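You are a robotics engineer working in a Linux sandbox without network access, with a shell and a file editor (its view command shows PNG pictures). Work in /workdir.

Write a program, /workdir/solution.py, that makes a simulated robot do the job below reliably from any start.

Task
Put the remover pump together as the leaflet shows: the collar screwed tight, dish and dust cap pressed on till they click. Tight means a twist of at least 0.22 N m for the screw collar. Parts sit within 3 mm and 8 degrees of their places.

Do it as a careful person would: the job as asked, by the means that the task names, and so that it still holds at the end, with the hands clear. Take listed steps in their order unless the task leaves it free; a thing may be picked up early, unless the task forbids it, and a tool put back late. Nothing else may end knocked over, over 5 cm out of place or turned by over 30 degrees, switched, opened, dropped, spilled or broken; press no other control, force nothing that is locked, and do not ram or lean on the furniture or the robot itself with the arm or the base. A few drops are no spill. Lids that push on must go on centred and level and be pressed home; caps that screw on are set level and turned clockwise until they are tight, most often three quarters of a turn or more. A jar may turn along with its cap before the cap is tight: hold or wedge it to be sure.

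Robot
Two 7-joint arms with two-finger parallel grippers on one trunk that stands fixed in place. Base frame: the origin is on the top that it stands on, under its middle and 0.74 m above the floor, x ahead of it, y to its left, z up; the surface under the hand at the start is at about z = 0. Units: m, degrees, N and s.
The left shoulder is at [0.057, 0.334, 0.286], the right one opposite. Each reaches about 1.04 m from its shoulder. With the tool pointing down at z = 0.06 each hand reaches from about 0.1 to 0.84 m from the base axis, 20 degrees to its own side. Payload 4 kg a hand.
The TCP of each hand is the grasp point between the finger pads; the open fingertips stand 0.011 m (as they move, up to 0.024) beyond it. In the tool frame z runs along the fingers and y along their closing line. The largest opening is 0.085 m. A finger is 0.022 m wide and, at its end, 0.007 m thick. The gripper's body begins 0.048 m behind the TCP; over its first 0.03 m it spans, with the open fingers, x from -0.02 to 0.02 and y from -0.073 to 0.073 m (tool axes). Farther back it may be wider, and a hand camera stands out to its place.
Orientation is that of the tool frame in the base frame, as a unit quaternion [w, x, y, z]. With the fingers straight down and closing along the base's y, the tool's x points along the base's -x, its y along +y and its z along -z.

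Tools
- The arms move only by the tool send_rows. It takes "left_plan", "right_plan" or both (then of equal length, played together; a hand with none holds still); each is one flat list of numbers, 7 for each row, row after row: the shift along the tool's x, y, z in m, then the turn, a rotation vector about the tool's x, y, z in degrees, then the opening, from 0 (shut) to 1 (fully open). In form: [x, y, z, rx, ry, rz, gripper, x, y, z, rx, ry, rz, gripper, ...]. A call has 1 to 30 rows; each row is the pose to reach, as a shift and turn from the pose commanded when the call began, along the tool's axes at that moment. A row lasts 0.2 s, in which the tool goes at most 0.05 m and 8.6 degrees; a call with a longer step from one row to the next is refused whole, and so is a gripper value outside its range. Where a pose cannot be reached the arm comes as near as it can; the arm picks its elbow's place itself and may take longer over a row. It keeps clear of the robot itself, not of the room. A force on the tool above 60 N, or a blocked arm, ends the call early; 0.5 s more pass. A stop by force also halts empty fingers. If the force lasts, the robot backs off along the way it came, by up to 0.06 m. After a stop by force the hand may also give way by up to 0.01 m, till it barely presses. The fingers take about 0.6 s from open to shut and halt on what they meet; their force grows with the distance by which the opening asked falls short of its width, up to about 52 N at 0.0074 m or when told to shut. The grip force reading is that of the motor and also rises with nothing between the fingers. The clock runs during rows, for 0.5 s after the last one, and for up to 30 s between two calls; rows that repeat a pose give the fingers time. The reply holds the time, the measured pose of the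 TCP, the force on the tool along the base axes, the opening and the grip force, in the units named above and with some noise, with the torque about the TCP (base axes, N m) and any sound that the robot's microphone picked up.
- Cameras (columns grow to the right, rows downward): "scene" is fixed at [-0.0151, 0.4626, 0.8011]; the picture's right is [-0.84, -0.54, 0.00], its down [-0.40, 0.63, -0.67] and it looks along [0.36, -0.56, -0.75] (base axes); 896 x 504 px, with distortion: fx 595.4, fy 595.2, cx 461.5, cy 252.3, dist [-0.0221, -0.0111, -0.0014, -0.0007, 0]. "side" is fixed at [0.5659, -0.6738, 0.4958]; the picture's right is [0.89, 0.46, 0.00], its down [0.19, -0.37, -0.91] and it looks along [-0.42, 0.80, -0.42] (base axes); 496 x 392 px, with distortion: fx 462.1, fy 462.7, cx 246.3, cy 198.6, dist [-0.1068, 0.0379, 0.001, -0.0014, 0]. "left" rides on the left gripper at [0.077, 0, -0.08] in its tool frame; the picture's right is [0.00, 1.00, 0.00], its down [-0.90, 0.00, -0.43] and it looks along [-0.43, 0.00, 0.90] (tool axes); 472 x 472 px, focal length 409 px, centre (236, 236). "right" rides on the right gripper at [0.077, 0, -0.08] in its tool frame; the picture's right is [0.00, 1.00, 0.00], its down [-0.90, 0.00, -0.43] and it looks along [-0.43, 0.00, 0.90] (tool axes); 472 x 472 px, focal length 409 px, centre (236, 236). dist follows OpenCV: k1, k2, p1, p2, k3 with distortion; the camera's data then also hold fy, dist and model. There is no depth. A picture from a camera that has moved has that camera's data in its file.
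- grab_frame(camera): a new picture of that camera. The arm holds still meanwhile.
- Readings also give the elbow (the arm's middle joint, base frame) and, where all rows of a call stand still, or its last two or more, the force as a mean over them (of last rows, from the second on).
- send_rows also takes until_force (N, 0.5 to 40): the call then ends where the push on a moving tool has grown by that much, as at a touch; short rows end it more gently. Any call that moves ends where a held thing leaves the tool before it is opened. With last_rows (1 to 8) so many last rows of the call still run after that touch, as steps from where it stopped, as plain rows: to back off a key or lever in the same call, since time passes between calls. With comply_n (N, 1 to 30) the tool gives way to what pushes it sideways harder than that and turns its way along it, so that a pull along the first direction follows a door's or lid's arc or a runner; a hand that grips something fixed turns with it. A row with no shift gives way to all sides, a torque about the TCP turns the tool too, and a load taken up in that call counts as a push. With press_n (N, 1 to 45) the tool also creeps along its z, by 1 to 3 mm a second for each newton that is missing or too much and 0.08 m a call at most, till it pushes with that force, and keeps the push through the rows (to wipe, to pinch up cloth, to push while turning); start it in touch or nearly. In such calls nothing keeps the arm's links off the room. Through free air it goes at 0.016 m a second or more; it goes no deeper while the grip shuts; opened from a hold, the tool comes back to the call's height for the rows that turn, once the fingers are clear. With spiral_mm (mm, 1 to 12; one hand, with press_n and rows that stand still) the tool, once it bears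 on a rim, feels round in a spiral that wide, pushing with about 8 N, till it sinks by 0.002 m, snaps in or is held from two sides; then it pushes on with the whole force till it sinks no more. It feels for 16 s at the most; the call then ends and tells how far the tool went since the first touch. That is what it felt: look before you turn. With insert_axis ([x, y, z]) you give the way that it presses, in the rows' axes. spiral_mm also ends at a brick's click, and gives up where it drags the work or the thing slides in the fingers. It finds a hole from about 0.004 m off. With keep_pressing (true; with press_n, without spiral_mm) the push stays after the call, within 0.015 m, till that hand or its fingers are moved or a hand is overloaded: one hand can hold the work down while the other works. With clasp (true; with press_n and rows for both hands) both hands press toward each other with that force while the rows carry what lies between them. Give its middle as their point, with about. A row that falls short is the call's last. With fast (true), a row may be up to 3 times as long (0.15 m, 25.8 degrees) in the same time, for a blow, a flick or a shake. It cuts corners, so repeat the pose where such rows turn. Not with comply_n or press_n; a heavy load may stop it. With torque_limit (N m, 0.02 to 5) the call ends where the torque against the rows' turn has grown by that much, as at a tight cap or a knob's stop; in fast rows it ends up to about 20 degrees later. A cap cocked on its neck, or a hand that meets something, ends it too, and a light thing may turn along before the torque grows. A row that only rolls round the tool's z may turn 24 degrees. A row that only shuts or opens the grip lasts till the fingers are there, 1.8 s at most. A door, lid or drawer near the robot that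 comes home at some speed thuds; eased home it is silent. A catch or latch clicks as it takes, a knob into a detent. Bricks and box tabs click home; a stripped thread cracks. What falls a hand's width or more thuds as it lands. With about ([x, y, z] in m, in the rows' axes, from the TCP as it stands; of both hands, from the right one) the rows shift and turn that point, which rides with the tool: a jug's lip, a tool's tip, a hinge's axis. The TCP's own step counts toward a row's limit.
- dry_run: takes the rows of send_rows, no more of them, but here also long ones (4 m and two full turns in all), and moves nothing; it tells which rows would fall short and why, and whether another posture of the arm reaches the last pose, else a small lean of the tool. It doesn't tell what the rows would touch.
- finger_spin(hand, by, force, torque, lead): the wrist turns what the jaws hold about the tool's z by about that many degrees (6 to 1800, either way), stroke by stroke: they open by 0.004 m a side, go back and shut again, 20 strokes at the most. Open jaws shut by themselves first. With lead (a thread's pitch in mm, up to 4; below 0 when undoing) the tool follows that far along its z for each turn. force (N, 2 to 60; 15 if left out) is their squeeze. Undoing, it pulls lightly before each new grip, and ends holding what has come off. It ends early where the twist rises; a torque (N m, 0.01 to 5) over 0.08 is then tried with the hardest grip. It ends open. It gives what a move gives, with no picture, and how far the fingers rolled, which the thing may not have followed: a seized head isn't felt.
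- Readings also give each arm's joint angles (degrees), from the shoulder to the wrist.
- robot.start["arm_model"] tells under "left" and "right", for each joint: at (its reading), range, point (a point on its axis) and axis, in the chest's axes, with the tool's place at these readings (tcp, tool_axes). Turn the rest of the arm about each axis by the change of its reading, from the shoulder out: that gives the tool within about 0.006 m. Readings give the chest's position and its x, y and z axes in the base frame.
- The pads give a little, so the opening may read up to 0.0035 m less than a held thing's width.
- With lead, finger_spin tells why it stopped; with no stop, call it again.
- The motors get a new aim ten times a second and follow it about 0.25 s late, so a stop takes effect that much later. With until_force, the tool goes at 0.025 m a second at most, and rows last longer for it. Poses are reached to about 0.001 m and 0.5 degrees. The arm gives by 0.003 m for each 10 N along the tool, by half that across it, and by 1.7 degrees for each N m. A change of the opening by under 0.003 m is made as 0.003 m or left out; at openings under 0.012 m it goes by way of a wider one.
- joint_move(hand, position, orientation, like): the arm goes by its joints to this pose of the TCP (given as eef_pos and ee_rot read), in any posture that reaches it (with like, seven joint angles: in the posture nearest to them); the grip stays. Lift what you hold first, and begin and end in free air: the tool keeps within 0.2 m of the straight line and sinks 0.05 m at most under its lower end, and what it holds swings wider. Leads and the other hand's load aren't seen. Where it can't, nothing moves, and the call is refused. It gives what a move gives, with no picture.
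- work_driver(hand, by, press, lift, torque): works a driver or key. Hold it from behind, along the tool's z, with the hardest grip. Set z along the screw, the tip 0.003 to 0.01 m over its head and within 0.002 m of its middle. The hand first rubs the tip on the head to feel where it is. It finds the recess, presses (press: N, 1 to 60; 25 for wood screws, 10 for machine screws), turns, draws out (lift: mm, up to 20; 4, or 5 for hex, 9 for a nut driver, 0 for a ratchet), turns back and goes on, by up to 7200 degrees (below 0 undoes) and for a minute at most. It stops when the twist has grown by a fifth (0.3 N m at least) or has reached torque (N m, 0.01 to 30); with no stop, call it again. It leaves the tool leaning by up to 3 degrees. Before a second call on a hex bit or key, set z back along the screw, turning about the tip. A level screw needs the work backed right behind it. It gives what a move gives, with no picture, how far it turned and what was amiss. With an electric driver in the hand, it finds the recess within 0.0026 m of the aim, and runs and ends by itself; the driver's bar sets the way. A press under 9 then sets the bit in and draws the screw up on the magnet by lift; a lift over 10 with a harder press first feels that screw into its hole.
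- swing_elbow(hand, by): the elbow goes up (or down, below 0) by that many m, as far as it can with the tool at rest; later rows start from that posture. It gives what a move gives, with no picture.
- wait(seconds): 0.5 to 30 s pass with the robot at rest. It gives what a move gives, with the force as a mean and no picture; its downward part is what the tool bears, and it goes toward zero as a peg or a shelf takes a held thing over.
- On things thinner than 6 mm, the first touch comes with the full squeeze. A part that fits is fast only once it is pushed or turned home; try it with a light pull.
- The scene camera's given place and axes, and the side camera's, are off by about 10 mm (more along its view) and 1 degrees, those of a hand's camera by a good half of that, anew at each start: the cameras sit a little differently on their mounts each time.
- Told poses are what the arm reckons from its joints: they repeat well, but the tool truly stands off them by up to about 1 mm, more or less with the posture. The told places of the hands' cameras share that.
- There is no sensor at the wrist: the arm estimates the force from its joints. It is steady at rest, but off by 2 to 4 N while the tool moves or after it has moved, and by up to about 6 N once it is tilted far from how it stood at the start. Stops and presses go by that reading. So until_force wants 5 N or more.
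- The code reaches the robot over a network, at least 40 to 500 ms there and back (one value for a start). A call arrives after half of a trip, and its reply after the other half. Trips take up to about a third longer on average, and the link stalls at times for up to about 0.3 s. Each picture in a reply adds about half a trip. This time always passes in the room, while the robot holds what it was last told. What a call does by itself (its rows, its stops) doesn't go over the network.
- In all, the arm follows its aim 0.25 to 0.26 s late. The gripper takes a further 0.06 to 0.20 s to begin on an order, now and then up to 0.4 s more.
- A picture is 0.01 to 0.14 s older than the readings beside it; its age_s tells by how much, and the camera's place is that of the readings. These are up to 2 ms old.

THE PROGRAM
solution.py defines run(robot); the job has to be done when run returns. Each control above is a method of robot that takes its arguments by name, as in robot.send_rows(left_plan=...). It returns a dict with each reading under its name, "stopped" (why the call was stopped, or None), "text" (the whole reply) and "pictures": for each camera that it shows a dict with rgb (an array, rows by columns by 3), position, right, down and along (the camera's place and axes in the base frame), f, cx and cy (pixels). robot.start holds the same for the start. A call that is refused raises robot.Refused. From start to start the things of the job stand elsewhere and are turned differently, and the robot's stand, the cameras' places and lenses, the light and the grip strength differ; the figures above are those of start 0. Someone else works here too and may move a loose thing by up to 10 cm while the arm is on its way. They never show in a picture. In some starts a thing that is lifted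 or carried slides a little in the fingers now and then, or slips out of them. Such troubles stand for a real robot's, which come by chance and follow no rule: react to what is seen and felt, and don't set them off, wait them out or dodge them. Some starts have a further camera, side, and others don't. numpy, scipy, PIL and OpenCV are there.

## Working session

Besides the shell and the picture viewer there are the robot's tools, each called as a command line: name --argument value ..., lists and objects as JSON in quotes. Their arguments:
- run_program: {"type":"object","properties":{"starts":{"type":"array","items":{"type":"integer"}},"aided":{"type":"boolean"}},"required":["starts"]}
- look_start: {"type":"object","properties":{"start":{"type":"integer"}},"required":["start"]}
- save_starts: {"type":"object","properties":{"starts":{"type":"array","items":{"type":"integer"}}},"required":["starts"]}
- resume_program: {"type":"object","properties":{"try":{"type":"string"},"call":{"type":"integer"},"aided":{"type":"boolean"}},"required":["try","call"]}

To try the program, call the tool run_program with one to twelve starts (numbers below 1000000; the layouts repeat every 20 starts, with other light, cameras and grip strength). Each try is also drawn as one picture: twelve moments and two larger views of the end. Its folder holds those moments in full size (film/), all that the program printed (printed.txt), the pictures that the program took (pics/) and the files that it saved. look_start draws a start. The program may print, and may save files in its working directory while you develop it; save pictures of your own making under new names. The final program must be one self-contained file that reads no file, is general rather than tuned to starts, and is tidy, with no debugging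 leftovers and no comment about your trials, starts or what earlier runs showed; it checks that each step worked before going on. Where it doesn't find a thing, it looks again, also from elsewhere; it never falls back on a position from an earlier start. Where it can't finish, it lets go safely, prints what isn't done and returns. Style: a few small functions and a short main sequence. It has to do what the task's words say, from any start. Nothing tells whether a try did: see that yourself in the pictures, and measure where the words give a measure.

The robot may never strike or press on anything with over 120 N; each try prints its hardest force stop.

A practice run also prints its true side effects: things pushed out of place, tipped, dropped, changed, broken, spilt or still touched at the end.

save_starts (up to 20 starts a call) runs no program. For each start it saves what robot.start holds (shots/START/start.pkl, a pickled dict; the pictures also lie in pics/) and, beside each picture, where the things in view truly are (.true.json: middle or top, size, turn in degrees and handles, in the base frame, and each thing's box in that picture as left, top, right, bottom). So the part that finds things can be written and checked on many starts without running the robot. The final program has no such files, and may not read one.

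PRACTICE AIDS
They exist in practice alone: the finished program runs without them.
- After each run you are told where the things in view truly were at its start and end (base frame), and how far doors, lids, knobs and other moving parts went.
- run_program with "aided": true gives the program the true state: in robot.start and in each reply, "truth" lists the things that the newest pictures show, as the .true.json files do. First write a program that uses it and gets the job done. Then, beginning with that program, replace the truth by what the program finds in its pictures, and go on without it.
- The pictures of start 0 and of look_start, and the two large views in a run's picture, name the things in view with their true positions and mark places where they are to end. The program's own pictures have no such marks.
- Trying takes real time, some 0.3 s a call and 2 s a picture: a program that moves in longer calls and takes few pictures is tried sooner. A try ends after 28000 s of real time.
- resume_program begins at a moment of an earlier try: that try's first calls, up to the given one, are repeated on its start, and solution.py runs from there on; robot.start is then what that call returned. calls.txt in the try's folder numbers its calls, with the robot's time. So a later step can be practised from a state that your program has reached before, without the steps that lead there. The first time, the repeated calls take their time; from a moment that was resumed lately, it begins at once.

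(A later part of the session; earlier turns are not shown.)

View /workdir/runs/033_start210/film.png

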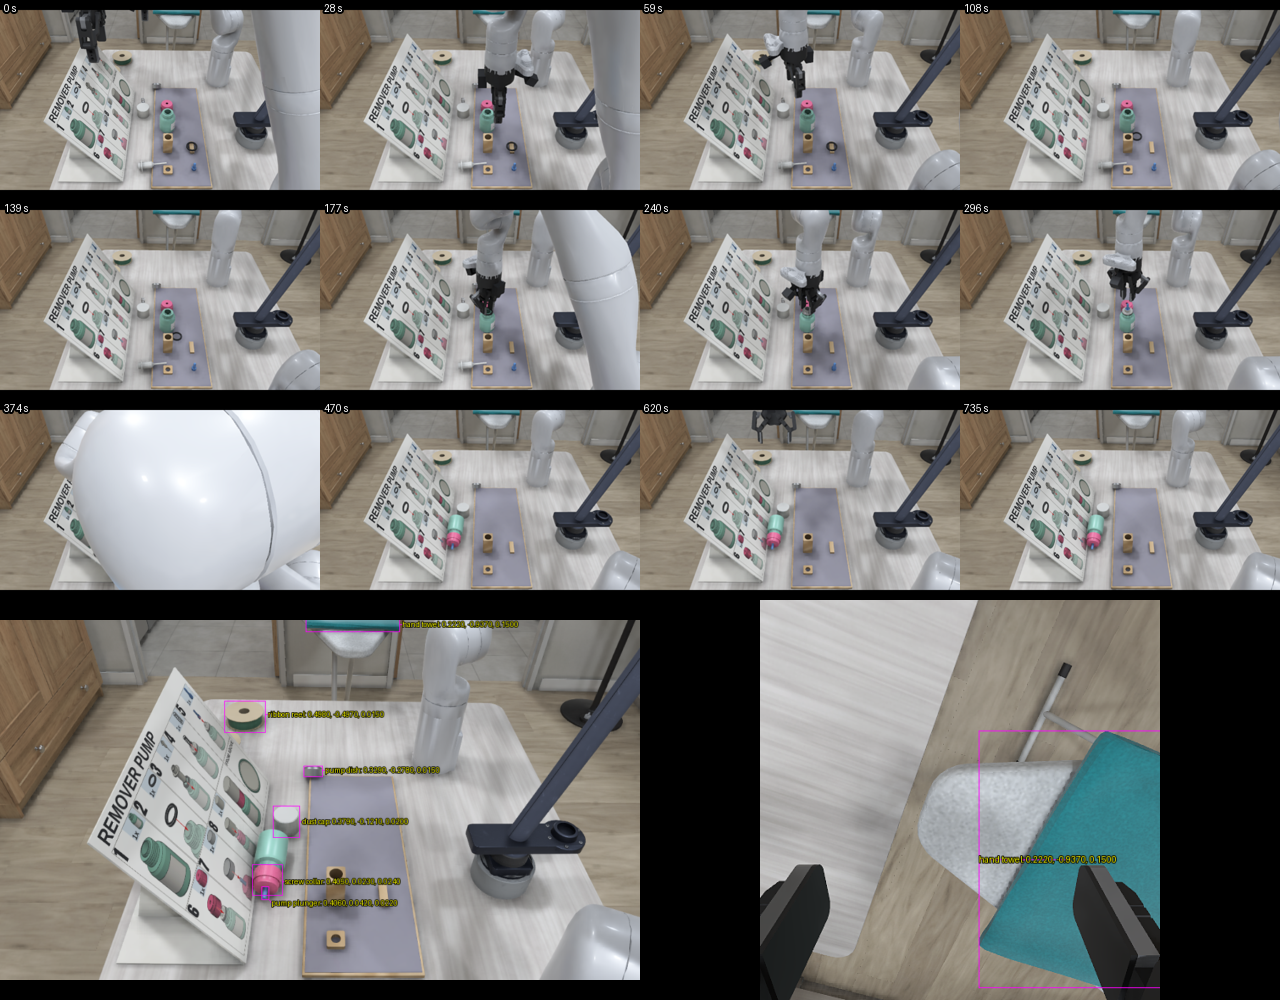

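```bash
cd /workdir && grep -E "^(16[0-9]|17[0-9]|18[0-9]|19[0-4]) [lr] " runs/033_start210/trace.txt | sed -e 's/F=.* q=/q=/' ; echo; grep -n "FORCE" runs/033_start215/trace.txt | grep -v "until_force" | cut -c1-400
```

```text
160 r t=311.4 p=[300.4 -620.0 340.2] q=[-48 8 2 90 0 80 71]
161 r t=312.3 p=[299.3 -620.2 340.5] q=[-48 9 3 90 0 80 71]
163 l t=317.9 p=[290.7 -139.1 170.3] q=[-83 -54 -106 80 -51 82 39]
164 l t=318.9 p=[288.5 -139.0 170.3] q=[-83 -54 -106 81 -51 81 39]
166 l t=323.6 p=[288.2 -138.5 85.6] q=[-83 -60 -110 86 -57 73 43]
168 l t=326.9 p=[288.2 -138.7 39.6] q=[-84 -64 -113 88 -61 69 45]
169 l t=328.6 p=[288.3 -138.8 41.0] q=[-84 -64 -113 88 -61 69 45]
170 l t=334.1 p=[296.3 467.3 308.0] q=[-88 -4 -52 108 -3 73 65]
171 l t=335.6 p=[300.4 620.7 340.3] q=[-88 14 -47 89 10 81 59]
173 l t=340.3 p=[289.5 -44.6 163.8] q=[-79 -51 -98 98 -52 78 11]
175 l t=342.9 p=[290.5 -45.1 163.6] q=[-80 -51 -98 97 -52 79 11]
177 l t=344.3 p=[290.5 -45.2 163.5] q=[-80 -51 -98 97 -52 79 11]
178 l t=349.0 p=[290.4 -45.1 115.4] q=[-82 -55 -102 101 -56 74 14]
179 l t=350.2 p=[290.3 -45.0 115.4] q=[-82 -55 -102 101 -56 74 14]
180 l t=351.9 p=[290.7 -45.0 115.4] q=[-82 -55 -102 101 -56 75 14]
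181 l t=353.2 p=[290.5 -44.7 166.0] q=[-81 -51 -98 97 -51 80 11]
182 l t=354.1 p=[291.6 -45.1 165.6] q=[-80 -51 -98 98 -52 78 11]
184 l t=356.0 p=[234.4 -24.9 165.3] q=[-71 -43 -101 107 -45 69 4]
186 l t=361.9 p=[301.1 618.1 341.9] q=[-70 10 -24 89 4 80 65]
187 l t=366.6 p=[288.6 -46.8 132.4] q=[30 36 -42 101 30 53 -65]
188 l t=369.2 p=[289.4 -45.7 131.6] q=[101 47 72 104 -49 67 -151]
190 l t=374.5 p=[297.6 463.0 298.1] q=[21 63 139 112 -40 117 -175]
191 l t=376.2 p=[296.1 467.4 298.1] q=[20 63 139 112 -41 116 -175]
192 l t=377.1 p=[295.2 467.2 304.3] q=[20 63 139 112 -40 117 -175]
193 l t=390.3 p=[300.0 619.9 340.5] q=[-48 9 2 90 0 80 70]
194 l t=391.2 p=[299.7 619.8 339.1] q=[-48 8 2 90 0 80 71]
```

```bash
cd /workdir && dev/t 033_start217 140 262 200 | grep -v "^## measure\|^## search"
```

```text
## sight bottle [262.4 -28.5 10.3] tilt 0.0 moved [0.1 -0.0 -0.1] agr 0.71  err=[1.4 -0.5 -0.2] tt=0 
## sight spring [262.3 -27.6 66.4] tilt 0.9 moved [0.0 0.9 -0.0] agr 0.52  err=[-0.6 0.6 0.4] tt=180 k=0 ev=[0.21 0.12]
141 l p=[299.7 620.0 340.2] F=[-1.2 -0.5 -0.5] w=50.3/0.0  
142 l p=[299.2 620.0 370.6] F=[-0.7 0.1 0.0] w=50.3/0.1  
143 l p=[300.4 619.7 339.8] F=[-0.2 -1.2 0.9] w=50.3/0.0  
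144 l p=[300.5 620.6 340.2] F=[-0.6 -0.4 0.7] w=50.3/0.0  
## best pick 40 right cost 7.2 strain 0.2 span 0.59 [3.0 0.0 0.0 -88.0 -11.0] gaps [17 24 35 41 12 20 33 40 70 80 99] 90 0.1s
146 r p=[277.9 141.5 177.1] F=[1.0 -1.0 1.0] w=26.5/0.0  
147 r p=[275.4 217.9 158.5] F=[2.8 -0.7 0.2] w=26.5/0.0  
149 r p=[275.1 222.3 73.4] F=[1.2 0.1 0.4] w=26.5/0.0 {uf: 9} 
## take plunger [275.0 221.6 8.8] tilt 98.7 moved [0.1 -0.5 -0.4] agr 0.62  err=[-0.3 0.4 0.4] tt=98 
151 r p=[275.4 224.8 27.6] F=[1.6 -1.5 2.2] w=26.5/0.0 {uf: 9} 
152 r p=[275.5 224.7 27.6] F=[1.5 -1.5 2.1] w=13.9/21.3  
## best hand_over 40 right cost 2.2 strain 0.0 span 0.36 [46.0 -0.0 0.0 -90.0 35.0] gaps [99 97 88 88 99 99 99 99 71 81 99] None 0.0s
154 r p=[369.9 -0.1 201.0] F=[1.4 0.0 0.4] w=13.9/21.4  
## best hand_over 168 left cost 0.0 strain 0.7 span 0.33 [-56.0 0.0 0.0 180.0 40.0] gaps [7 25 38 46 9 26 40 47 36 63 57] 0 0.2s
156 l p=[369.2 122.0 261.1] F=[0.3 1.0 -0.8] w=20.4/0.0  
158 l p=[370.1 86.2 235.0] F=[0.5 1.0 -0.9] w=20.4/0.1 {uf: 9} 
## take plunger [369.3 11.2 184.3] tilt 55.8 moved [-0.5 -0.0 -0.3] agr 0.32  err=[-0.5 0.4 0.3] tt=56 
160 l p=[369.3 48.0 209.3] F=[-0.2 1.2 -0.9] w=20.4/0.0 {uf: 9} 
161 l p=[369.8 47.7 209.5] F=[-1.9 2.0 -1.0] w=8.2/39.0  
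162 r p=[370.0 -0.1 200.2] F=[0.4 0.0 -0.1] w=34.0/0.0  
163 r p=[369.3 -50.3 248.9] F=[1.4 1.3 -0.7] w=34.0/0.1  
164 r p=[300.3 -619.9 339.1] F=[0.8 -0.9 -0.2] w=34.0/0.0  
165 r p=[300.2 -620.4 369.4] F=[0.3 -1.0 1.1] w=34.0/0.1  
166 r p=[299.6 -620.7 339.4] F=[1.4 -0.8 0.5] w=34.0/0.0  
167 r p=[300.6 -619.5 340.7] F=[1.8 -0.6 -0.9] w=34.0/0.1  
## best line_up 24 left cost 0.0 strain 0.0 span 0.45 [0.0 0.0 0.0 179.0 95.0] gaps [99 99 99 99 88 96 99 99 99 99 99] None 0.0s
169 l p=[262.4 -28.7 157.4] F=[-0.8 0.1 0.7] w=8.2/39.0  
## sight bottle [261.5 -28.8 10.3] tilt 0.0 moved [-0.8 -0.3 0.0] agr 0.62  err=[0.5 -0.8 -0.2] tt=0 
## sight plunger [263.6 -28.7 112.3] tilt 0.3 moved [1.0 -0.1 -0.7] agr 0.30  err=[1.6 -0.7 3.3] tt=1 k=0 ev=[0.17 0.04 0.1  0.19 0.   0.15]
171 l p=[260.1 -29.2 158.7] F=[-0.7 0.2 -0.1] w=8.2/39.0  
## sight bottle [261.3 -28.6 10.3] tilt 0.0 moved [-0.2 0.2 0.0] agr 0.61  err=[0.3 -0.6 -0.2] tt=0 
## sight plunger [261.3 -28.9 113.5] tilt 0.6 moved [0.0 0.3 -0.2] agr 0.30  err=[1.4 -0.1 3.5] tt=1 k=0 ev=[0.14]
173 l p=[260.1 -28.0 158.4] F=[-0.5 -0.2 0.5] w=8.2/39.2  
174 l p=[260.2 -29.1 142.4] F=[-0.3 0.3 2.0] w=8.2/38.7 {uf: 5} [": FORCE
175 l p=[259.6 -27.8 146.4] F=[-0.6 -0.2 1.0] w=8.2/38.9  
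176 l p=[260.1 -28.7 142.3] F=[-0.8 0.1 1.9] w=8.2/39.5 {uf: 5} [": FORCE
177 l p=[258.9 -26.9 146.5] F=[-0.1 -0.4 -0.4] w=8.2/39.1  
178 l p=[259.8 -27.8 142.2] F=[0.3 -1.2 1.4] w=8.2/38.7 {uf: 5} [": FORCE
179 l p=[259.2 -28.8 146.1] F=[-0.3 0.6 0.3] w=8.2/39.0  
180 l p=[259.2 -28.7 142.4] F=[0.0 -0.3 1.6] w=8.2/39.1 {uf: 5} [": FORCE
181 l p=[260.1 -27.7 146.3] F=[-0.6 -0.3 0.0] w=8.2/38.9  
182 l p=[260.8 -28.7 142.2] F=[-0.4 0.2 0.0] w=8.2/39.0 {uf: 5} [": FORCE
183 l p=[258.6 -27.5 146.4] F=[0.0 -0.9 -0.9] w=8.2/38.8  
184 l p=[258.9 -28.2 142.4] F=[-0.8 0.6 0.7] w=8.2/39.3 {uf: 5} [": FORCE
185 l p=[259.8 -28.4 146.7] F=[-0.6 -0.3 0.4] w=8.2/39.2  
186 l p=[260.3 -29.4 142.1] F=[-1.0 -0.4 2.3] w=8.2/38.9 {uf: 5} [": FORCE
187 l p=[259.7 -26.5 146.6] F=[-2.3 -1.1 1.8] w=8.2/39.2  
188 l p=[259.9 -27.4 142.3] F=[-1.8 0.0 2.1] w=8.2/39.5 {uf: 5} [": FORCE
189 l p=[258.6 -28.8 146.8] F=[-0.5 -0.1 0.2] w=8.2/38.9  
190 l p=[259.5 -29.2 142.3] F=[-0.4 1.2 1.6] w=8.2/38.9 {uf: 5} [": FORCE
191 l p=[259.3 -28.4 158.6] F=[-1.3 -0.2 -0.1] w=8.2/39.4  
## PRINT Trouble with the plunger: it did not land on its seat
192 l p=[297.9 620.9 339.0] F=[-1.5 -0.8 0.4] w=8.2/39.0  
193 l p=[298.3 620.5 370.6] F=[-0.7 -0.1 0.4] w=8.2/38.2  
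194 l p=[297.7 620.6 450.0] F=[-1.5 -0.8 0.6] w=8.2/38.9  
195 l p=[298.3 620.8 529.6] F=[0.4 -0.1 0.1] w=8.2/38.5  
196 l p=[299.6 620.2 339.7] F=[-1.0 -0.7 -0.1] w=8.2/38.7  
## best line_up 24 left cost 0.0 strain 0.0 span 0.45 [-0.0 -0.0 0.0 160.0 76.0] gaps [99 99 99 99 87 95 99 99 99 99 99] None 0.0s
198 l p=[261.1 -28.0 158.3] F=[-1.2 -0.5 1.1] w=8.2/39.6  
## sight bottle [260.6 -28.2 10.4] tilt 0.0 moved [-0.7 0.3 0.0] agr 0.62  err=[-0.4 -0.2 -0.1] tt=0 
## sight plunger [262.7 -28.7 112.7] tilt 0.7 moved [0.3 -0.2 -0.4] agr 0.32  err=[0.8 -0.8 2.7] tt=0 k=0 ev=[0.18 0.02 0.14 0.2  0.07 0.12]
200 l p=[258.7 -27.3 158.5] F=[0.2 0.0 0.7] w=8.2/38.8  
## sight bottle [260.5 -28.3 10.4] tilt 0.0 moved [-0.0 -0.0 0.0] agr 0.63  err=[-0.5 -0.3 -0.1] tt=0 
## sight plunger [260.4 -28.6 112.8] tilt 0.5 moved [-0.1 -0.1 -0.1] agr 0.30  err=[1.6 -0.6 2.8] tt=1 k=0 ev=[0.14]
202 l p=[258.9 -27.5 159.5] F=[-0.2 0.0 0.5] w=8.2/39.2  
203 l p=[258.8 -26.8 142.9] F=[-0.2 0.5 1.3] w=8.2/39.2 {uf: 5} [": FORCE
204 l p=[259.0 -27.3 147.1] F=[-1.1 0.6 -0.1] w=8.2/39.3  
205 l p=[258.8 -26.5 143.1] F=[-1.9 0.7 0.8] w=8.2/38.8 {uf: 5} [": FORCE
206 l p=[258.3 -27.2 147.6] F=[-2.2 1.0 0.3] w=8.2/38.9  
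207 l p=[258.3 -27.0 143.2] F=[-0.4 0.0 1.2] w=8.2/39.1 {uf: 5} [": FORCE
208 l p=[258.7 -27.9 147.3] F=[-0.8 0.5 0.5] w=8.2/39.0  
209 l p=[258.3 -27.9 143.1] F=[-0.3 1.4 1.7] w=8.2/39.5 {uf: 5} [": FORCE
210 l p=[259.0 -26.3 146.9] F=[-0.3 0.0 -0.2] w=8.2/39.1  
211 l p=[259.1 -26.6 142.7] F=[-0.7 0.2 1.4] w=8.2/38.8 {uf: 5} [": FORCE
212 l p=[257.1 -26.0 146.2] F=[-0.8 -0.2 0.7] w=8.2/39.1  
213 l p=[258.0 -27.0 142.8] F=[-0.5 0.4 1.3] w=8.2/39.4 {uf: 5} [": FORCE
214 l p=[258.2 -27.7 146.9] F=[-1.3 -1.0 -0.2] w=8.2/39.4  
215 l p=[258.2 -27.9 142.8] F=[-1.2 -1.0 1.0] w=8.2/39.6 {uf: 5} [": FORCE
216 l p=[258.3 -25.3 146.9] F=[-0.5 -1.1 0.6] w=8.2/39.3  
217 l p=[258.7 -26.4 142.9] F=[-0.9 -0.9 2.4] w=8.2/39.5 {uf: 5} [": FORCE
218 l p=[257.6 -26.4 147.2] F=[-0.2 -0.8 0.3] w=8.2/39.0  
219 l p=[258.5 -27.1 142.9] F=[1.0 -0.2 1.7] w=8.2/39.5 {uf: 5} [": FORCE
220 l p=[257.2 -26.4 159.3] F=[-1.7 -0.2 0.8] w=8.2/39.2  
## best put_down 680 left cost 4.2 strain 0.1 span 0.48 [0.0 0.0 0.0 135.0 64.0] gaps [42 42 43 48 53 48 38 36 28 54 44] None 0.8s
222 l p=[186.7 -124.1 140.3] F=[-0.3 0.8 0.5] w=8.2/39.3  
223 l p=[186.7 -124.0 90.4] F=[-0.4 -0.6 1.6] w=8.2/38.6 {uf: 5} 
224 l p=[186.5 -123.8 59.7] F=[-1.2 0.4 1.4] w=8.2/39.1 {uf: 5} [": FORCE
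225 l p=[186.5 -124.0 59.7] F=[-0.8 0.0 0.8] w=23.5/0.1  
226 l p=[187.2 -124.2 140.4] F=[-0.2 0.1 -1.1] w=23.5/0.0  
## PRINT Trouble with the plunger: it did not land on its seat
227 l p=[292.4 582.0 330.9] F=[-1.3 -0.1 0.9] w=23.5/0.0  
228 l p=[299.9 620.6 339.6] F=[-1.5 -0.2 0.9] w=23.5/0.0  
229 l p=[299.3 621.0 370.5] F=[0.0 -0.4 0.2] w=23.5/0.0  
230 l p=[299.7 620.2 340.0] F=[-0.4 -0.8 1.0] w=23.5/0.1  
231 l p=[299.8 620.0 340.2] F=[-0.4 -0.8 1.0] w=23.5/0.1  
232 l p=[270.5 319.5 265.1] F=[-0.8 -0.6 0.5] w=23.5/0.1  
233 l p=[270.7 320.0 265.1] F=[-0.6 -0.7 0.5] w=85.3/0.0  
235 l p=[300.4 190.2 265.2] F=[-0.7 1.1 -0.1] w=85.3/0.1  
237 l p=[260.7 59.9 264.9] F=[-1.3 0.0 1.0] w=85.3/0.1  
239 l p=[298.8 619.2 339.8] F=[-0.6 -1.3 0.1] w=85.3/0.1  
240 r p=[270.3 -320.1 264.1] F=[2.4 -2.2 1.0] w=34.0/0.0  
241 r p=[270.3 -320.4 264.2] F=[2.5 -2.4 0.5] w=85.3/0.1  
243 r p=[299.8 -189.1 264.3] F=[0.7 -1.2 0.5] w=85.3/0.0  
245 r p=[259.2 -59.5 265.5] F=[1.1 -1.0 -1.3] w=85.3/0.1  
247 r p=[301.4 -620.2 338.4] F=[0.6 -0.7 0.7] w=85.3/0.2  
## best pick 336 left cost 0.5 strain 0.0 span 0.48 [0.0 0.0 0.0 163.0 92.0] gaps [55 63 60 57 61 64 50 49 33 56 68] 0 0.4s
249 l p=[187.0 -123.1 184.2] F=[-0.7 -0.6 0.5] w=20.1/0.1  
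251 l p=[188.2 -121.9 99.3] F=[-0.8 -0.6 0.2] w=20.1/0.0 {uf: 9} 
## take plunger [187.6 -121.8 9.9] tilt 0.0 moved [-0.0 -0.1 -0.0] agr 0.56  err=[0.6 1.2 -0.1] tt=0 
253 l p=[188.3 -121.6 54.2] F=[-0.9 -0.5 0.0] w=20.1/0.1 {uf: 9} 
254 l p=[188.3 -121.4 53.9] F=[-0.8 -0.4 0.0] w=8.2/40.8  
255 l p=[281.4 508.4 313.7] F=[-1.1 -1.9 1.2] w=8.2/40.7  
256 l p=[299.5 620.7 339.6] F=[-1.3 0.1 1.0] w=8.2/40.5  
257 l p=[299.3 621.5 369.0] F=[-0.8 0.2 -0.3] w=8.2/41.4  
258 l p=[300.0 620.5 339.7] F=[-1.8 -0.8 0.1] w=8.2/40.7  
259 l p=[300.2 620.0 339.5] F=[-0.6 -0.4 0.5] w=8.2/40.4  
## best line_up 24 left cost 0.0 strain 0.0 span 0.45 [-0.0 -0.0 0.0 160.0 76.0] gaps [99 99 99 99 87 95 99 99 99 99 99] None 0.0s
261 l p=[261.8 -30.1 160.4] F=[-1.1 -0.1 0.5] w=8.2/40.5  
## sight bottle [260.7 -28.9 10.5] tilt 0.0 moved [0.9 -0.3 0.0] agr 0.61  err=[-0.3 -0.9 -0.0] tt=0 
## sight plunger [260.5 -30.9 116.5] tilt 0.7 moved [-0.6 -0.7 0.1] agr 0.34  err=[0.7 -0.8 1.5] tt=1 k=0 ev=[ 0.14 -0.03 -0.02  0.12 -0.04 -0.  ]
```

```bash
cd /workdir && grep -n "stopped" runs/033_start215/trace.txt | sed 's/q=.*//' | cut -c1-420; dev/t 033_start217 352 392 200 | grep -v "^## search"
```

```text
55:38 r t=92.7 p=[283.4 150.8 144.3] F=[-0.4 -0.4 -0.3] M=[0.18 -0.1 0.0] w=6.0/0.0  ['stopped in row 3 (right hand): the held thing left the tool; the commanded pose is now the measured one'] 
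101:66 r t=139.0 p=[369.5 62.3 115.3] F=[-2.2 0.1 0.6] M=[0.1 -0.21 0.05] w=9.6/27.0 {'until_force': 5} ["stopped in row 7 (right hand): the force on the tool changed by as much as was asked; the commanded pose now lies on the row's line as far along as the tool got"] 
111:74 r t=147.5 p=[359.5 70.8 117.7] F=[-0.7 -0.5 2.3] M=[0.0 -0.07 0.08] w=27.6/0.1 {'until_force': 5} ["stopped in row 10 (right hand): the force on the tool changed by as much as was asked; the commanded pose now lies on the row's line as far along as the tool got"] 
117:80 r t=156.6 p=[361.6 72.8 115.4] F=[-1.2 -1.4 2.8] M=[0.07 -0.14 0.02] w=27.6/0.6  ['stopped in row 3 (right hand): the held thing left the tool; the commanded pose is now the measured one'] 
167:116 r t=220.6 p=[362.1 73.1 120.7] F=[-0.9 0.0 2.1] M=[0.02 -0.08 0.08] w=19.6/24.0 {'until_force': 5} ["stopped in row 16 (right hand): the force on the tool changed by as much as was asked; the commanded pose now lies on the row's line as far along as the tool got"] 
222:153 l t=272.4 p=[365.5 71.5 137.4] F=[-0.2 1.0 1.4] M=[-0.24 -0.06 -0.02] w=8.0/40.5 {'until_force': 5} ["stopped in row 10 (left hand): the force on the tool changed by as much as was asked; the commanded pose now lies on the row's line as far along as the tool got"] 
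250:172 l t=300.0 p=[364.8 73.3 115.8] F=[-0.3 1.2 2.6] M=[-0.05 -0.17 -0.05] w=46.4/48.9 {'until_force': 5} ["stopped in row 2 (left hand): the force on the tool changed by as much as was asked; the commanded pose now lies on the row's line as far along as the tool got"] 
321:231 l t=407.8 p=[365.9 69.7 119.8] F=[-0.3 0.4 4.7] M=[0.06 0.15 -0.05] w=40.8/50.3 {'press_n': 44 'torque_limit': 0.45} ['stops so far: 1 the hardest at 85 N' 'stopped in row 5 (left hand): the force on the tool passed its limit at 85 N (the readings are from after the stop); the commanded pose is now the measured one'] 
322:232 l t=409.2 p=[367.4 71.5 119.9] F=[-1.3 1.2 2.4] M=[0.0 -0.12 -0.06] w=40.8/49.5 {'press_n': 44 'torque_limit': 0.45} ['stops so far: 1 the hardest at 85 N' 'stopped in row 4 (left hand): the torque grew by the amount asked; the commanded pose is now the measured one'] 
335:243 l t=426.2 p=[367.5 70.4 119.6] F=[1.2 0.2 5.5] M=[-0.2 0.32 -0.16] w=41.6/49.9 {'press_n': 44 'torque_limit': 0.45} ['stops so far: 1 the hardest at 85 N' 'stopped in row 2 (left hand): the torque grew by the amount asked; the commanded pose is now the measured one'] 
337:245 l t=429.4 p=[367.9 70.4 119.6] F=[-1.8 1.7 5.1] M=[-0.29 -0.17 -0.13] w=41.6/49.8 {'press_n': 44 'torque_limit': 0.45} ['stops so far: 1 the hardest at 85 N' 'stopped in row 2 (left hand): the torque grew by the amount asked; the commanded pose is now the measured one'] 
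364:263 l t=454.9 p=[368.4 70.8 146.8] F=[0.1 0.5 2.7] M=[0.0 -0.02 -0.1] w=38.8/48.4 {'until_force': 5} ['stops so far: 1 the hardest at 85 N' "stopped in row 9 (left hand): the force on the tool changed by as much as was asked; the commanded pose now lies on the row's line as far along as the tool got"] 
378:275 l t=469.0 p=[368.5 70.7 157.4] F=[-0.1 0.8 3.0] M=[-0.14 -0.09 -0.13] w=30.4/0.1 {'until_force': 5} ['stops so far: 1 the hardest at 85 N' "stopped in row 10 (left hand): the force on the tool changed by as much as was asked; the commanded pose now lies on the row's line as far along as the tool got"] 
382:279 l t=474.7 p=[369.1 70.6 157.7] F=[0.8 1.4 2.1] M=[-0.28 0.19 -0.09] w=30.0/0.1  ['stops so far: 1 the hardest at 85 N' 'stopped in row 3 (left hand): the held thing left the tool; the commanded pose is now the measured one'] 
409:297 l t=499.7 p=[368.6 69.9 142.0] F=[-0.4 0.8 3.9] M=[0.0 -0.03 -0.09] w=47.6/48.5 {'until_force': 5} ['stops so far: 1 the hardest at 85 N' "stopped in row 20 (left hand): the force on the tool changed by as much as was asked; the commanded pose now lies on the row's line as far along as the tool got"] 
352 dry_run left hand would fall short: row 3 4 5 (row 3: the arm would meet the other arm; short by 0.014 m and 1.0 degrees; no clear posture reaches the last pose from here; it does with the tool tu
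353 dry_run left hand would fall short: row 3 4 5 (row 3: the arm would meet the robot's body; short by 0.044 m and 4.0 degrees; no clear posture reaches the last pose from here; it does with the tool
354 dry_run left hand would fall short: row 5 (row 5: the arm would meet the robot's body; short by 0.011 m and 0.0 degrees; no clear posture reaches the last pose from here; it does with the tool tur
355 dry_run left hand would fall short: row 5 6 7 (row 5: the arm would meet the other arm; short by 0.057 m and 24.0 degrees; no clear posture reaches the last pose from here; it does with the tool t
356 dry_run left hand would fall short: row 6 (row 6: the arm would meet the other arm; short by 0.095 m and 0.0 degrees; no clear posture reaches the last pose from here; it does with the tool turned
357 dry_run left hand would fall short: row 3 4 5 (row 3: the arm would meet the other arm; short by 0.033 m and 1.0 degrees; no clear posture reaches the last pose from here; it does with the tool tu
358 dry_run left hand would fall short: row 3 4 5 (row 3: the arm would meet the other arm; short by 0.005 m and 1.0 degrees; another posture of the arm reaches the last pose)
359 dry_run left hand would fall short: row 3 4 5 (row 3: the arm would meet the other arm; short by 0.076 m and 17.0 degrees; no clear posture reaches the last pose from here; it does with the tool t
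360 dry_run left hand would fall short: row 5 6 7 (row 5: the arm would meet the other arm; short by 0.062 m and 23.0 degrees; no clear posture reaches the last pose from here; it does with the tool t
361 dry_run left hand would fall short: row 5 6 7 (row 5: the arm would meet the other arm; short by 0.043 m and 19.0 degrees; no clear posture reaches the last pose from here; it does with the tool t
362 dry_run left hand would fall short: row 5 (row 5: the arm would meet the robot's body; short by 0.068 m and 0.0 degrees; no clear posture reaches the last pose from here; it does with the tool tur
363 dry_run left hand would fall short: row 3 4 5 (row 3: the arm would meet the other arm; short by 0.037 m and 4.0 degrees; no clear posture reaches the last pose from here; it does with the tool tu
364 dry_run left hand would fall short: row 4 5 6 (row 4: the arm would meet the other arm; short by 0.106 m and 32.0 degrees; no clear posture reaches the last pose from here; it does with the tool t
365 dry_run left hand would fall short: row 3 4 5 (row 3: the arm would meet the other arm; short by 0.059 m and 9.0 degrees; no clear posture reaches the last pose from here; it does with the tool tu
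## PRINT Trouble with the dish: no hand can reach there
366 l p=[299.8 619.2 340.2] F=[-0.9 0.7 0.3] w=62.6/0.1  
367 l p=[299.3 620.2 370.0] F=[-1.9 0.8 0.7] w=62.6/0.1  
368 l p=[299.9 619.9 339.4] F=[-0.7 0.3 1.5] w=62.6/0.1  
369 l p=[299.8 620.1 340.8] F=[-0.5 0.3 1.0] w=62.6/0.0  
370 l p=[370.9 340.1 264.4] F=[0.0 0.3 0.8] w=62.6/0.1  
371 l p=[370.9 340.4 264.4] F=[-0.1 0.2 0.8] w=85.3/0.0  
373 l p=[399.6 209.5 264.9] F=[0.3 0.5 -0.5] w=85.3/0.0  
375 l p=[360.1 80.0 264.7] F=[0.1 -0.1 0.6] w=85.3/0.1  
377 l p=[300.1 621.6 340.3] F=[-1.1 0.3 1.4] w=85.3/0.0  
378 r p=[370.2 -340.7 265.0] F=[1.1 -1.1 0.2] w=85.3/0.1  
380 r p=[399.9 -209.7 265.5] F=[0.2 -1.6 1.9] w=85.3/0.0  
382 r p=[359.0 -80.2 265.1] F=[0.3 -2.2 1.9] w=85.3/0.2  
## measure board [220.4 -27.1 -0.0] tilt 0.0 moved [0.8 -0.7 0.0] agr 0.84  
## measure bottle [265.4 -29.9 10.7] tilt 0.0 moved [-0.2 0.7 0.1] agr 0.65  err=[-0.6 0.1 0.2] tt=0 
## measure leaflet [393.5 -38.6 -0.0] tilt 0.0 moved [-0.8 0.8 -0.0] agr 0.61  
## measure cap [261.7 -199.5 10.0] tilt 0.0 moved [0.5 -0.2 0.0] agr 0.76  err=[-0.3 -0.5 0.0] tt=0 
## measure dish [164.1 -296.0 0.0] tilt 0.0 moved [-0.1 0.0 0.0] agr 0.62  err=[-0.9 0.0 -0.5] tt=0 
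384 r p=[301.2 -619.8 339.8] F=[1.6 -1.5 -0.4] w=85.3/0.1  
385 dry_run left hand would fall short: row 5 6 7 (row 5: the arm would meet the other arm; short by 0.057 m and 1.0 degrees; no clear posture reaches the last pose from here; it does with the tool tu
386 dry_run left hand would fall short: row 5 6 7 (row 5: the arm would meet the other arm; short by 0.019 m and 1.0 degrees; no clear posture reaches the last pose from here; it does with the tool tu
387 dry_run left hand would fall short: row 7 (row 7: the arm would meet the robot's body; short by 0.004 m and 0.0 degrees; no clear posture reaches the last pose from here; it does with the tool tur
388 dry_run left hand would fall short: row 7 (row 7: the arm would meet the other arm; short by 0.102 m and 0.0 degrees; no clear posture reaches the last pose from here; it does with the tool turned
389 dry_run left hand would fall short: row 6 7 8 (row 6: the arm would meet the other arm; short by 0.044 m and 10.0 degrees; no clear posture reaches the last pose from here; it does with the tool t
390 dry_run left hand would fall short: row 5 6 7 (row 5: the arm would meet the other arm; short by 0.041 m and 1.0 degrees; no clear posture reaches the last pose from here; it does with the tool tu
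391 dry_run left hand would fall short: row 5 6 7 (row 5: the arm would meet the other arm; short by 0.032 m and 2.0 degrees; no clear posture reaches the last pose from here; it does with the tool tu
392 dry_run left hand would fall short: row 5 6 7 (row 5: the arm would meet the other arm; short by 0.086 m and 11.0 degrees; no clear posture reaches the last pose from here; it does with the tool t
```

```bash
cd /workdir && grep -E "^(18[0-9]|19[0-9]|20[0-9]|21[0-9]|22[0-9]|23[0-9]|24[0-6]) [lr] " runs/033_start215/trace.txt | grep press_n | sed -e "s/\['stop.*\] q=/STOP q=/" | cut -c1-200; echo; grep -B9 -A3 "passed its limit" runs/026_start65/trace.txt | sed -e "s/\['stop.*\] q=/STOP q=/" | cut -c1-200; grep -l "passed its limit" runs/*/trace.txt; dev/t 033_start217 393 410 200 | grep -v "dry_run"
```

```text
184 l t=314.6 p=[361.3 72.6 129.9] F=[-0.2 0.4 19.6] M=[0.07 0.16 -0.15] w=41.6/49.4 {'press_n': 20}  q=[89 53 86 113 -56 74 -39]
185 l t=321.6 p=[361.3 71.4 127.4] F=[-2.7 3.3 17.3] M=[-0.26 -0.16 0.05] w=41.2/49.4 {'press_n': 20}  q=[49 25 11 111 -7 43 160]
194 l t=335.5 p=[362.3 71.7 126.8] F=[-1.5 1.9 19.5] M=[0.01 -0.16 -0.09] w=41.6/50.0 {'press_n': 20}  q=[89 59 91 112 -60 80 -28]
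195 l t=342.6 p=[362.3 71.1 124.6] F=[-2.4 1.9 20.6] M=[0.06 -0.03 0.01] w=41.6/49.3 {'press_n': 20}  q=[54 26 19 111 -12 43 172]
204 l t=356.7 p=[362.9 71.5 125.2] F=[-2.0 1.3 19.4] M=[-0.06 0.1 -0.12] w=42.0/49.8 {'press_n': 20}  q=[89 63 95 112 -63 84 -26]
205 l t=363.7 p=[363.4 70.9 122.8] F=[-1.2 1.9 21.7] M=[0.01 -0.03 -0.16] w=42.0/50.5 {'press_n': 20}  q=[57 27 23 112 -15 43 176]
214 l t=377.7 p=[363.3 71.1 122.6] F=[-2.6 2.2 18.8] M=[-0.16 -0.03 -0.03] w=40.8/49.3 {'press_n': 20}  q=[89 60 92 113 -61 80 -27]
215 l t=382.1 p=[363.1 70.1 121.3] F=[-1.9 1.8 20.0] M=[-0.04 -0.03 -0.02] w=40.8/50.2 {'press_n': 20}  q=[78 35 56 112 -37 52 92]
224 l t=394.8 p=[363.8 71.7 121.3] F=[-2.7 3.0 44.8] M=[-0.15 0.26 -0.06] w=41.6/49.1 {'press_n': 44}  q=[89 58 90 113 -61 78 -28]
225 l t=396.7 p=[364.8 71.2 120.8] F=[-3.3 1.7 45.8] M=[0.06 0.15 -0.19] w=41.6/50.1 {'press_n': 44 'torque_limit': 0.45}  q=[88 53 84 113 -57 72 -1]
226 l t=398.7 p=[364.9 71.2 120.5] F=[-3.0 1.5 43.3] M=[-0.17 -0.02 -0.02] w=41.6/50.6 {'press_n': 44 'torque_limit': 0.45}  q=[87 48 78 113 -53 65 24]
227 l t=400.6 p=[365.1 71.1 120.2] F=[-4.0 1.4 44.4] M=[-0.12 0.17 -0.03] w=41.2/49.7 {'press_n': 44 'torque_limit': 0.45}  q=[85 42 70 113 -48 59 49]
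228 l t=402.6 p=[365.2 70.8 119.9] F=[-2.7 1.5 45.4] M=[0.02 0.48 -0.1] w=41.2/49.7 {'press_n': 44 'torque_limit': 0.45}  q=[81 37 61 113 -42 54 73]
229 l t=404.5 p=[365.3 70.3 119.7] F=[-3.6 1.9 41.3] M=[0.08 0.27 -0.08] w=41.2/50.1 {'press_n': 44 'torque_limit': 0.45}  q=[76 34 52 112 -35 50 96]
230 l t=406.4 p=[365.2 70.7 119.4] F=[-3.1 1.5 43.6] M=[0.39 0.35 0.03] w=41.2/49.4 {'press_n': 44 'torque_limit': 0.45}  q=[69 30 42 112 -28 46 119]
231 l t=407.8 p=[365.9 69.7 119.8] F=[-0.3 0.4 4.7] M=[0.06 0.15 -0.05] w=40.8/50.3 {'press_n': 44 'torque_limit': 0.45} STOP q=[67 30 38 112 -25 46 127]
232 l t=409.2 p=[367.4 71.5 119.9] F=[-1.3 1.2 2.4] M=[0.0 -0.12 -0.06] w=40.8/49.5 {'press_n': 44 'torque_limit': 0.45} STOP q=[64 29 34 111 -22 45 134]
233 l t=411.5 p=[367.8 71.2 119.6] F=[-6.1 5.9 43.2] M=[0.34 0.15 -0.1] w=40.8/50.1 {'press_n': 44} STOP q=[63 29 33 111 -22 45 134]
242 l t=425.4 p=[367.8 70.6 119.4] F=[-5.0 -1.1 43.4] M=[0.14 0.05 -0.22] w=41.6/49.9 {'press_n': 44} STOP q=[88 68 99 112 -66 90 -23]
243 l t=426.2 p=[367.5 70.4 119.6] F=[1.2 0.2 5.5] M=[-0.2 0.32 -0.16] w=41.6/49.9 {'press_n': 44 'torque_limit': 0.45} STOP q=[88 68 99 112 -66 89 -23]
244 l t=428.6 p=[367.8 70.5 119.4] F=[-2.6 0.6 43.7] M=[0.09 0.62 -0.17] w=41.6/49.6 {'press_n': 44} STOP q=[88 67 98 112 -66 89 -23]
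245 l t=429.4 p=[367.9 70.4 119.6] F=[-1.8 1.7 5.1] M=[-0.29 -0.17 -0.13] w=41.6/49.8 {'press_n': 44 'torque_limit': 0.45} STOP q=[88 67 98 112 -66 88 -22]

191 picture left 
## sight bottle [280.4, -16.4, 10.8] tilt 0.0 moved [1.0, -0.6, 0.0] agr 0.47  err=[0.4, -0.4, 0.3] true_tilt=0 
## sight collar [280.3, -16.0, 77.7] tilt 0.7 moved [0.9, -0.3, -0.1] agr 0.60  err=[0.2, -0.2, 0.1] true_tilt=0 k=0 ev=[0.6]
192 l t=344.3 p=[280.2 -16.7 121.2] F=[0.6 1.1 -0.1] M=[-0.24 0.22 -0.03] w=62.9/0.0   q=[105 62 93 110 -63 83 -27]
193 l t=346.1 p=[280.3 -16.4 121.2] F=[0.7 1.4 0.3] M=[-0.29 0.19 -0.01] w=41.2/45.7   q=[105 62 93 110 -63 83 -27]
194 l t=348.4 p=[281.2 -15.8 120.5] F=[-2.4 1.6 44.4] M=[-0.04 0.41 -0.01] w=41.2/46.0 {'press_n': 44}  q=[105 62 92 111 -63 82 -27]
195 l t=350.4 p=[281.5 -16.1 120.2] F=[-1.5 1.6 43.7] M=[0.13 0.51 -0.03] w=41.2/46.0 {'press_n': 44 'torque_limit': 0.45}  q=[105 57 87 111 -60 76 -1]
196 l t=352.8 p=[281.8 -16.3 119.8] F=[-0.8 1.7 43.7] M=[0.02 0.33 0.02] w=41.2/46.1 {'press_n': 44 'torque_limit': 0.45}  q=[104 52 81 111 -56 70 25]
197 l t=354.7 p=[282.1 -16.3 119.7] F=[-1.3 0.8 41.8] M=[0.2 0.21 0.05] w=41.2/45.8 {'press_n': 44 'torque_limit': 0.45}  q=[102 46 74 111 -51 64 51]
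198 l t=355.6 p=[282.0 -16.1 119.9] F=[1.3 -0.6 0.6] M=[-0.02 0.34 -0.1] w=41.2/45.7 {'press_n': 44 'torque_limit': 0.45} STOP q=[102 46 73 111 -51 64 51]
199 l t=357.0 p=[282.6 -16.3 120.1] F=[0.9 -0.2 1.8] M=[0.01 0.23 0.09] w=41.2/45.3 {'press_n': 44 'torque_limit': 0.45} STOP q=[100 44 70 111 -49 61 61]
200 l t=359.4 p=[283.0 -16.7 119.8] F=[-3.9 3.5 44.1] M=[0.28 0.29 0.1] w=41.2/45.8 {'press_n': 44} STOP q=[100 43 69 111 -49 60 61]
201 l t=360.4 p=[283.4 -17.1 120.1] F=[0.9 -0.1 2.1] M=[-0.06 0.25 0.11] w=41.2/46.2 {'press_n': 44 'torque_limit': 0.45} STOP q=[100 42 68 111 -47 59 63]
runs/020_start0/trace.txt
runs/026_start65/trace.txt
runs/033_start215/trace.txt
## best pick 336 left cost 4.0 strain 0.2 span 0.51 [-24.0 -0.0 0.0 91.0 24.0] gaps [32 33 34 34 27 27 30 33 38 35 98] 0 0.4s
397 l p=[181.5 -125.4 193.2] F=[0.4 0.9 0.1] w=51.3/0.0  
398 l p=[163.5 -235.3 144.8] F=[-0.5 -0.9 0.9] w=51.3/0.1  
## measure dish [163.7 -297.1 0.0] tilt 0.0 moved [-0.4 -1.1 0.0] agr 0.72  err=[-1.3 -1.1 -0.5] tt=0 
400 l p=[163.4 -271.4 66.6] F=[-1.9 0.4 0.4] w=51.3/0.1 {uf: 9} 
## measure dish [163.8 -297.1 0.0] tilt 0.0 moved [0.0 0.0 0.0] agr 0.52  err=[-1.2 -1.1 -0.5] tt=0 
## take dish [163.7 -297.1 0.1] tilt 0.0 moved [-0.0 -0.0 0.0] agr 0.67  err=[-1.3 -1.1 -0.4] tt=0 
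402 l p=[163.2 -289.5 26.4] F=[-0.2 1.0 0.8] w=51.3/0.0 {uf: 9} 
403 l p=[163.3 -289.8 27.1] F=[-1.9 1.4 3.1] w=38.4/47.0  
## best line_up 24 left cost 0.0 strain 0.0 span 0.37 [-23.0 6.0 0.0 76.0 -25.0] gaps [91 99 99 99 98 99 99 99 99 99 99] None 0.0s
405 l p=[267.1 -23.3 162.6] F=[-1.3 -0.4 -0.2] w=38.4/46.5  
## sight bottle [264.9 -30.7 10.7] tilt 0.0 moved [-0.4 -0.8 0.0] agr 0.64  err=[-1.1 -0.7 0.2] tt=0 
## sight dish [265.0 -29.9 137.7] tilt 0.8 moved [-0.3 0.4 2.1] agr 0.60  err=[-1.0 -1.0 0.2] tt=1 k=0 ev=[0.46 0.42 0.28 0.32 0.35 0.22]
407 l p=[267.4 -23.5 160.9] F=[-0.2 0.4 0.5] w=38.4/46.6  
408 l p=[266.8 -24.1 144.5] F=[0.0 0.4 1.7] w=38.4/46.4 {uf: 5} [": FORCE
409 l p=[266.0 -29.4 142.6] F=[-1.1 4.4 22.5] w=38.4/45.1 {pn: 24} 
410 l p=[266.3 -29.8 143.4] F=[-1.4 0.5 7.2] w=38.4/45.4  
```

```bash
cd /workdir && grep -H "Trouble" runs/02[2-9]*/printed.txt runs/03*/printed.txt | sed -e 's#runs/##' -e 's#/printed.txt##' -e 's/Trouble with the //' | grep -v "not to be seen" | cut -c1-100 | awk -F: '{k=$1; if (c[k]++<3) print}'; ls -d runs/02[2-9]* runs/03* | wc -l
```

```text
025_start3:[103] spring: something is in the way
025_start46:[122] spring: no hand can reach there
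025_start46:[130] spring: no hand can reach there
025_start46:[138] spring: no hand can reach there
025_start48:[147] plunger: it is not where it was
025_start48:[187] plunger: it is not where it was
025_start48:[366] cap: it is not where it was
025_start56:[189] collar: the bottle is not where it was
025_start57:[138] spring: it did not land on its seat
025_start57:[172] plunger: it is not where it was
025_start57:[210] plunger: it is not where it was
026_start46:[245] dish: it is not where it was
026_start61:[218] collar: it does not sit on the bottle
026_start61:[244] collar: the bottle is not where it was
026_start65:[216] dish: the fingers missed it
026_start72:[221] dish: it is not where it was
026_start73:[66] barrel: something is in the way
026_start73:[86] barrel: something is in the way
026_start73:[106] barrel: something is in the way
027_start61:[102] spring: it slipped out of the fingers
027_start65:[213] dish: it lies otherwise than it seemed
027_start73:[72] barrel: the fingers missed it
027_start82:[38] seal: it slipped out of the fingers
027_start82:[57] seal: it lies otherwise than it seemed
027_start82:[78] seal: it is not where it was
027_start83:[253] cap: it is not where it was
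031_start93:[71] barrel: the fingers missed it
032_start202:barrel: something is in the way
033_start210:[38] seal: it slipped out of the fingers
033_start210:[189] collar: the bottle is not where it was
033_start213:[73] barrel: it slipped out of the fingers
033_start213:[95] barrel: it lay too hemmed in, and was drawn clear
033_start213:[118] barrel: it lay too hemmed in, and was drawn clear
033_start215:[38] seal: it slipped out of the fingers
033_start217:[191] plunger: it did not land on its seat
033_start217:[226] plunger: it did not land on its seat
033_start217:[365] dish: no hand can reach there
033_start233:[72] barrel: it lay too hemmed in, and was drawn clear
79
```

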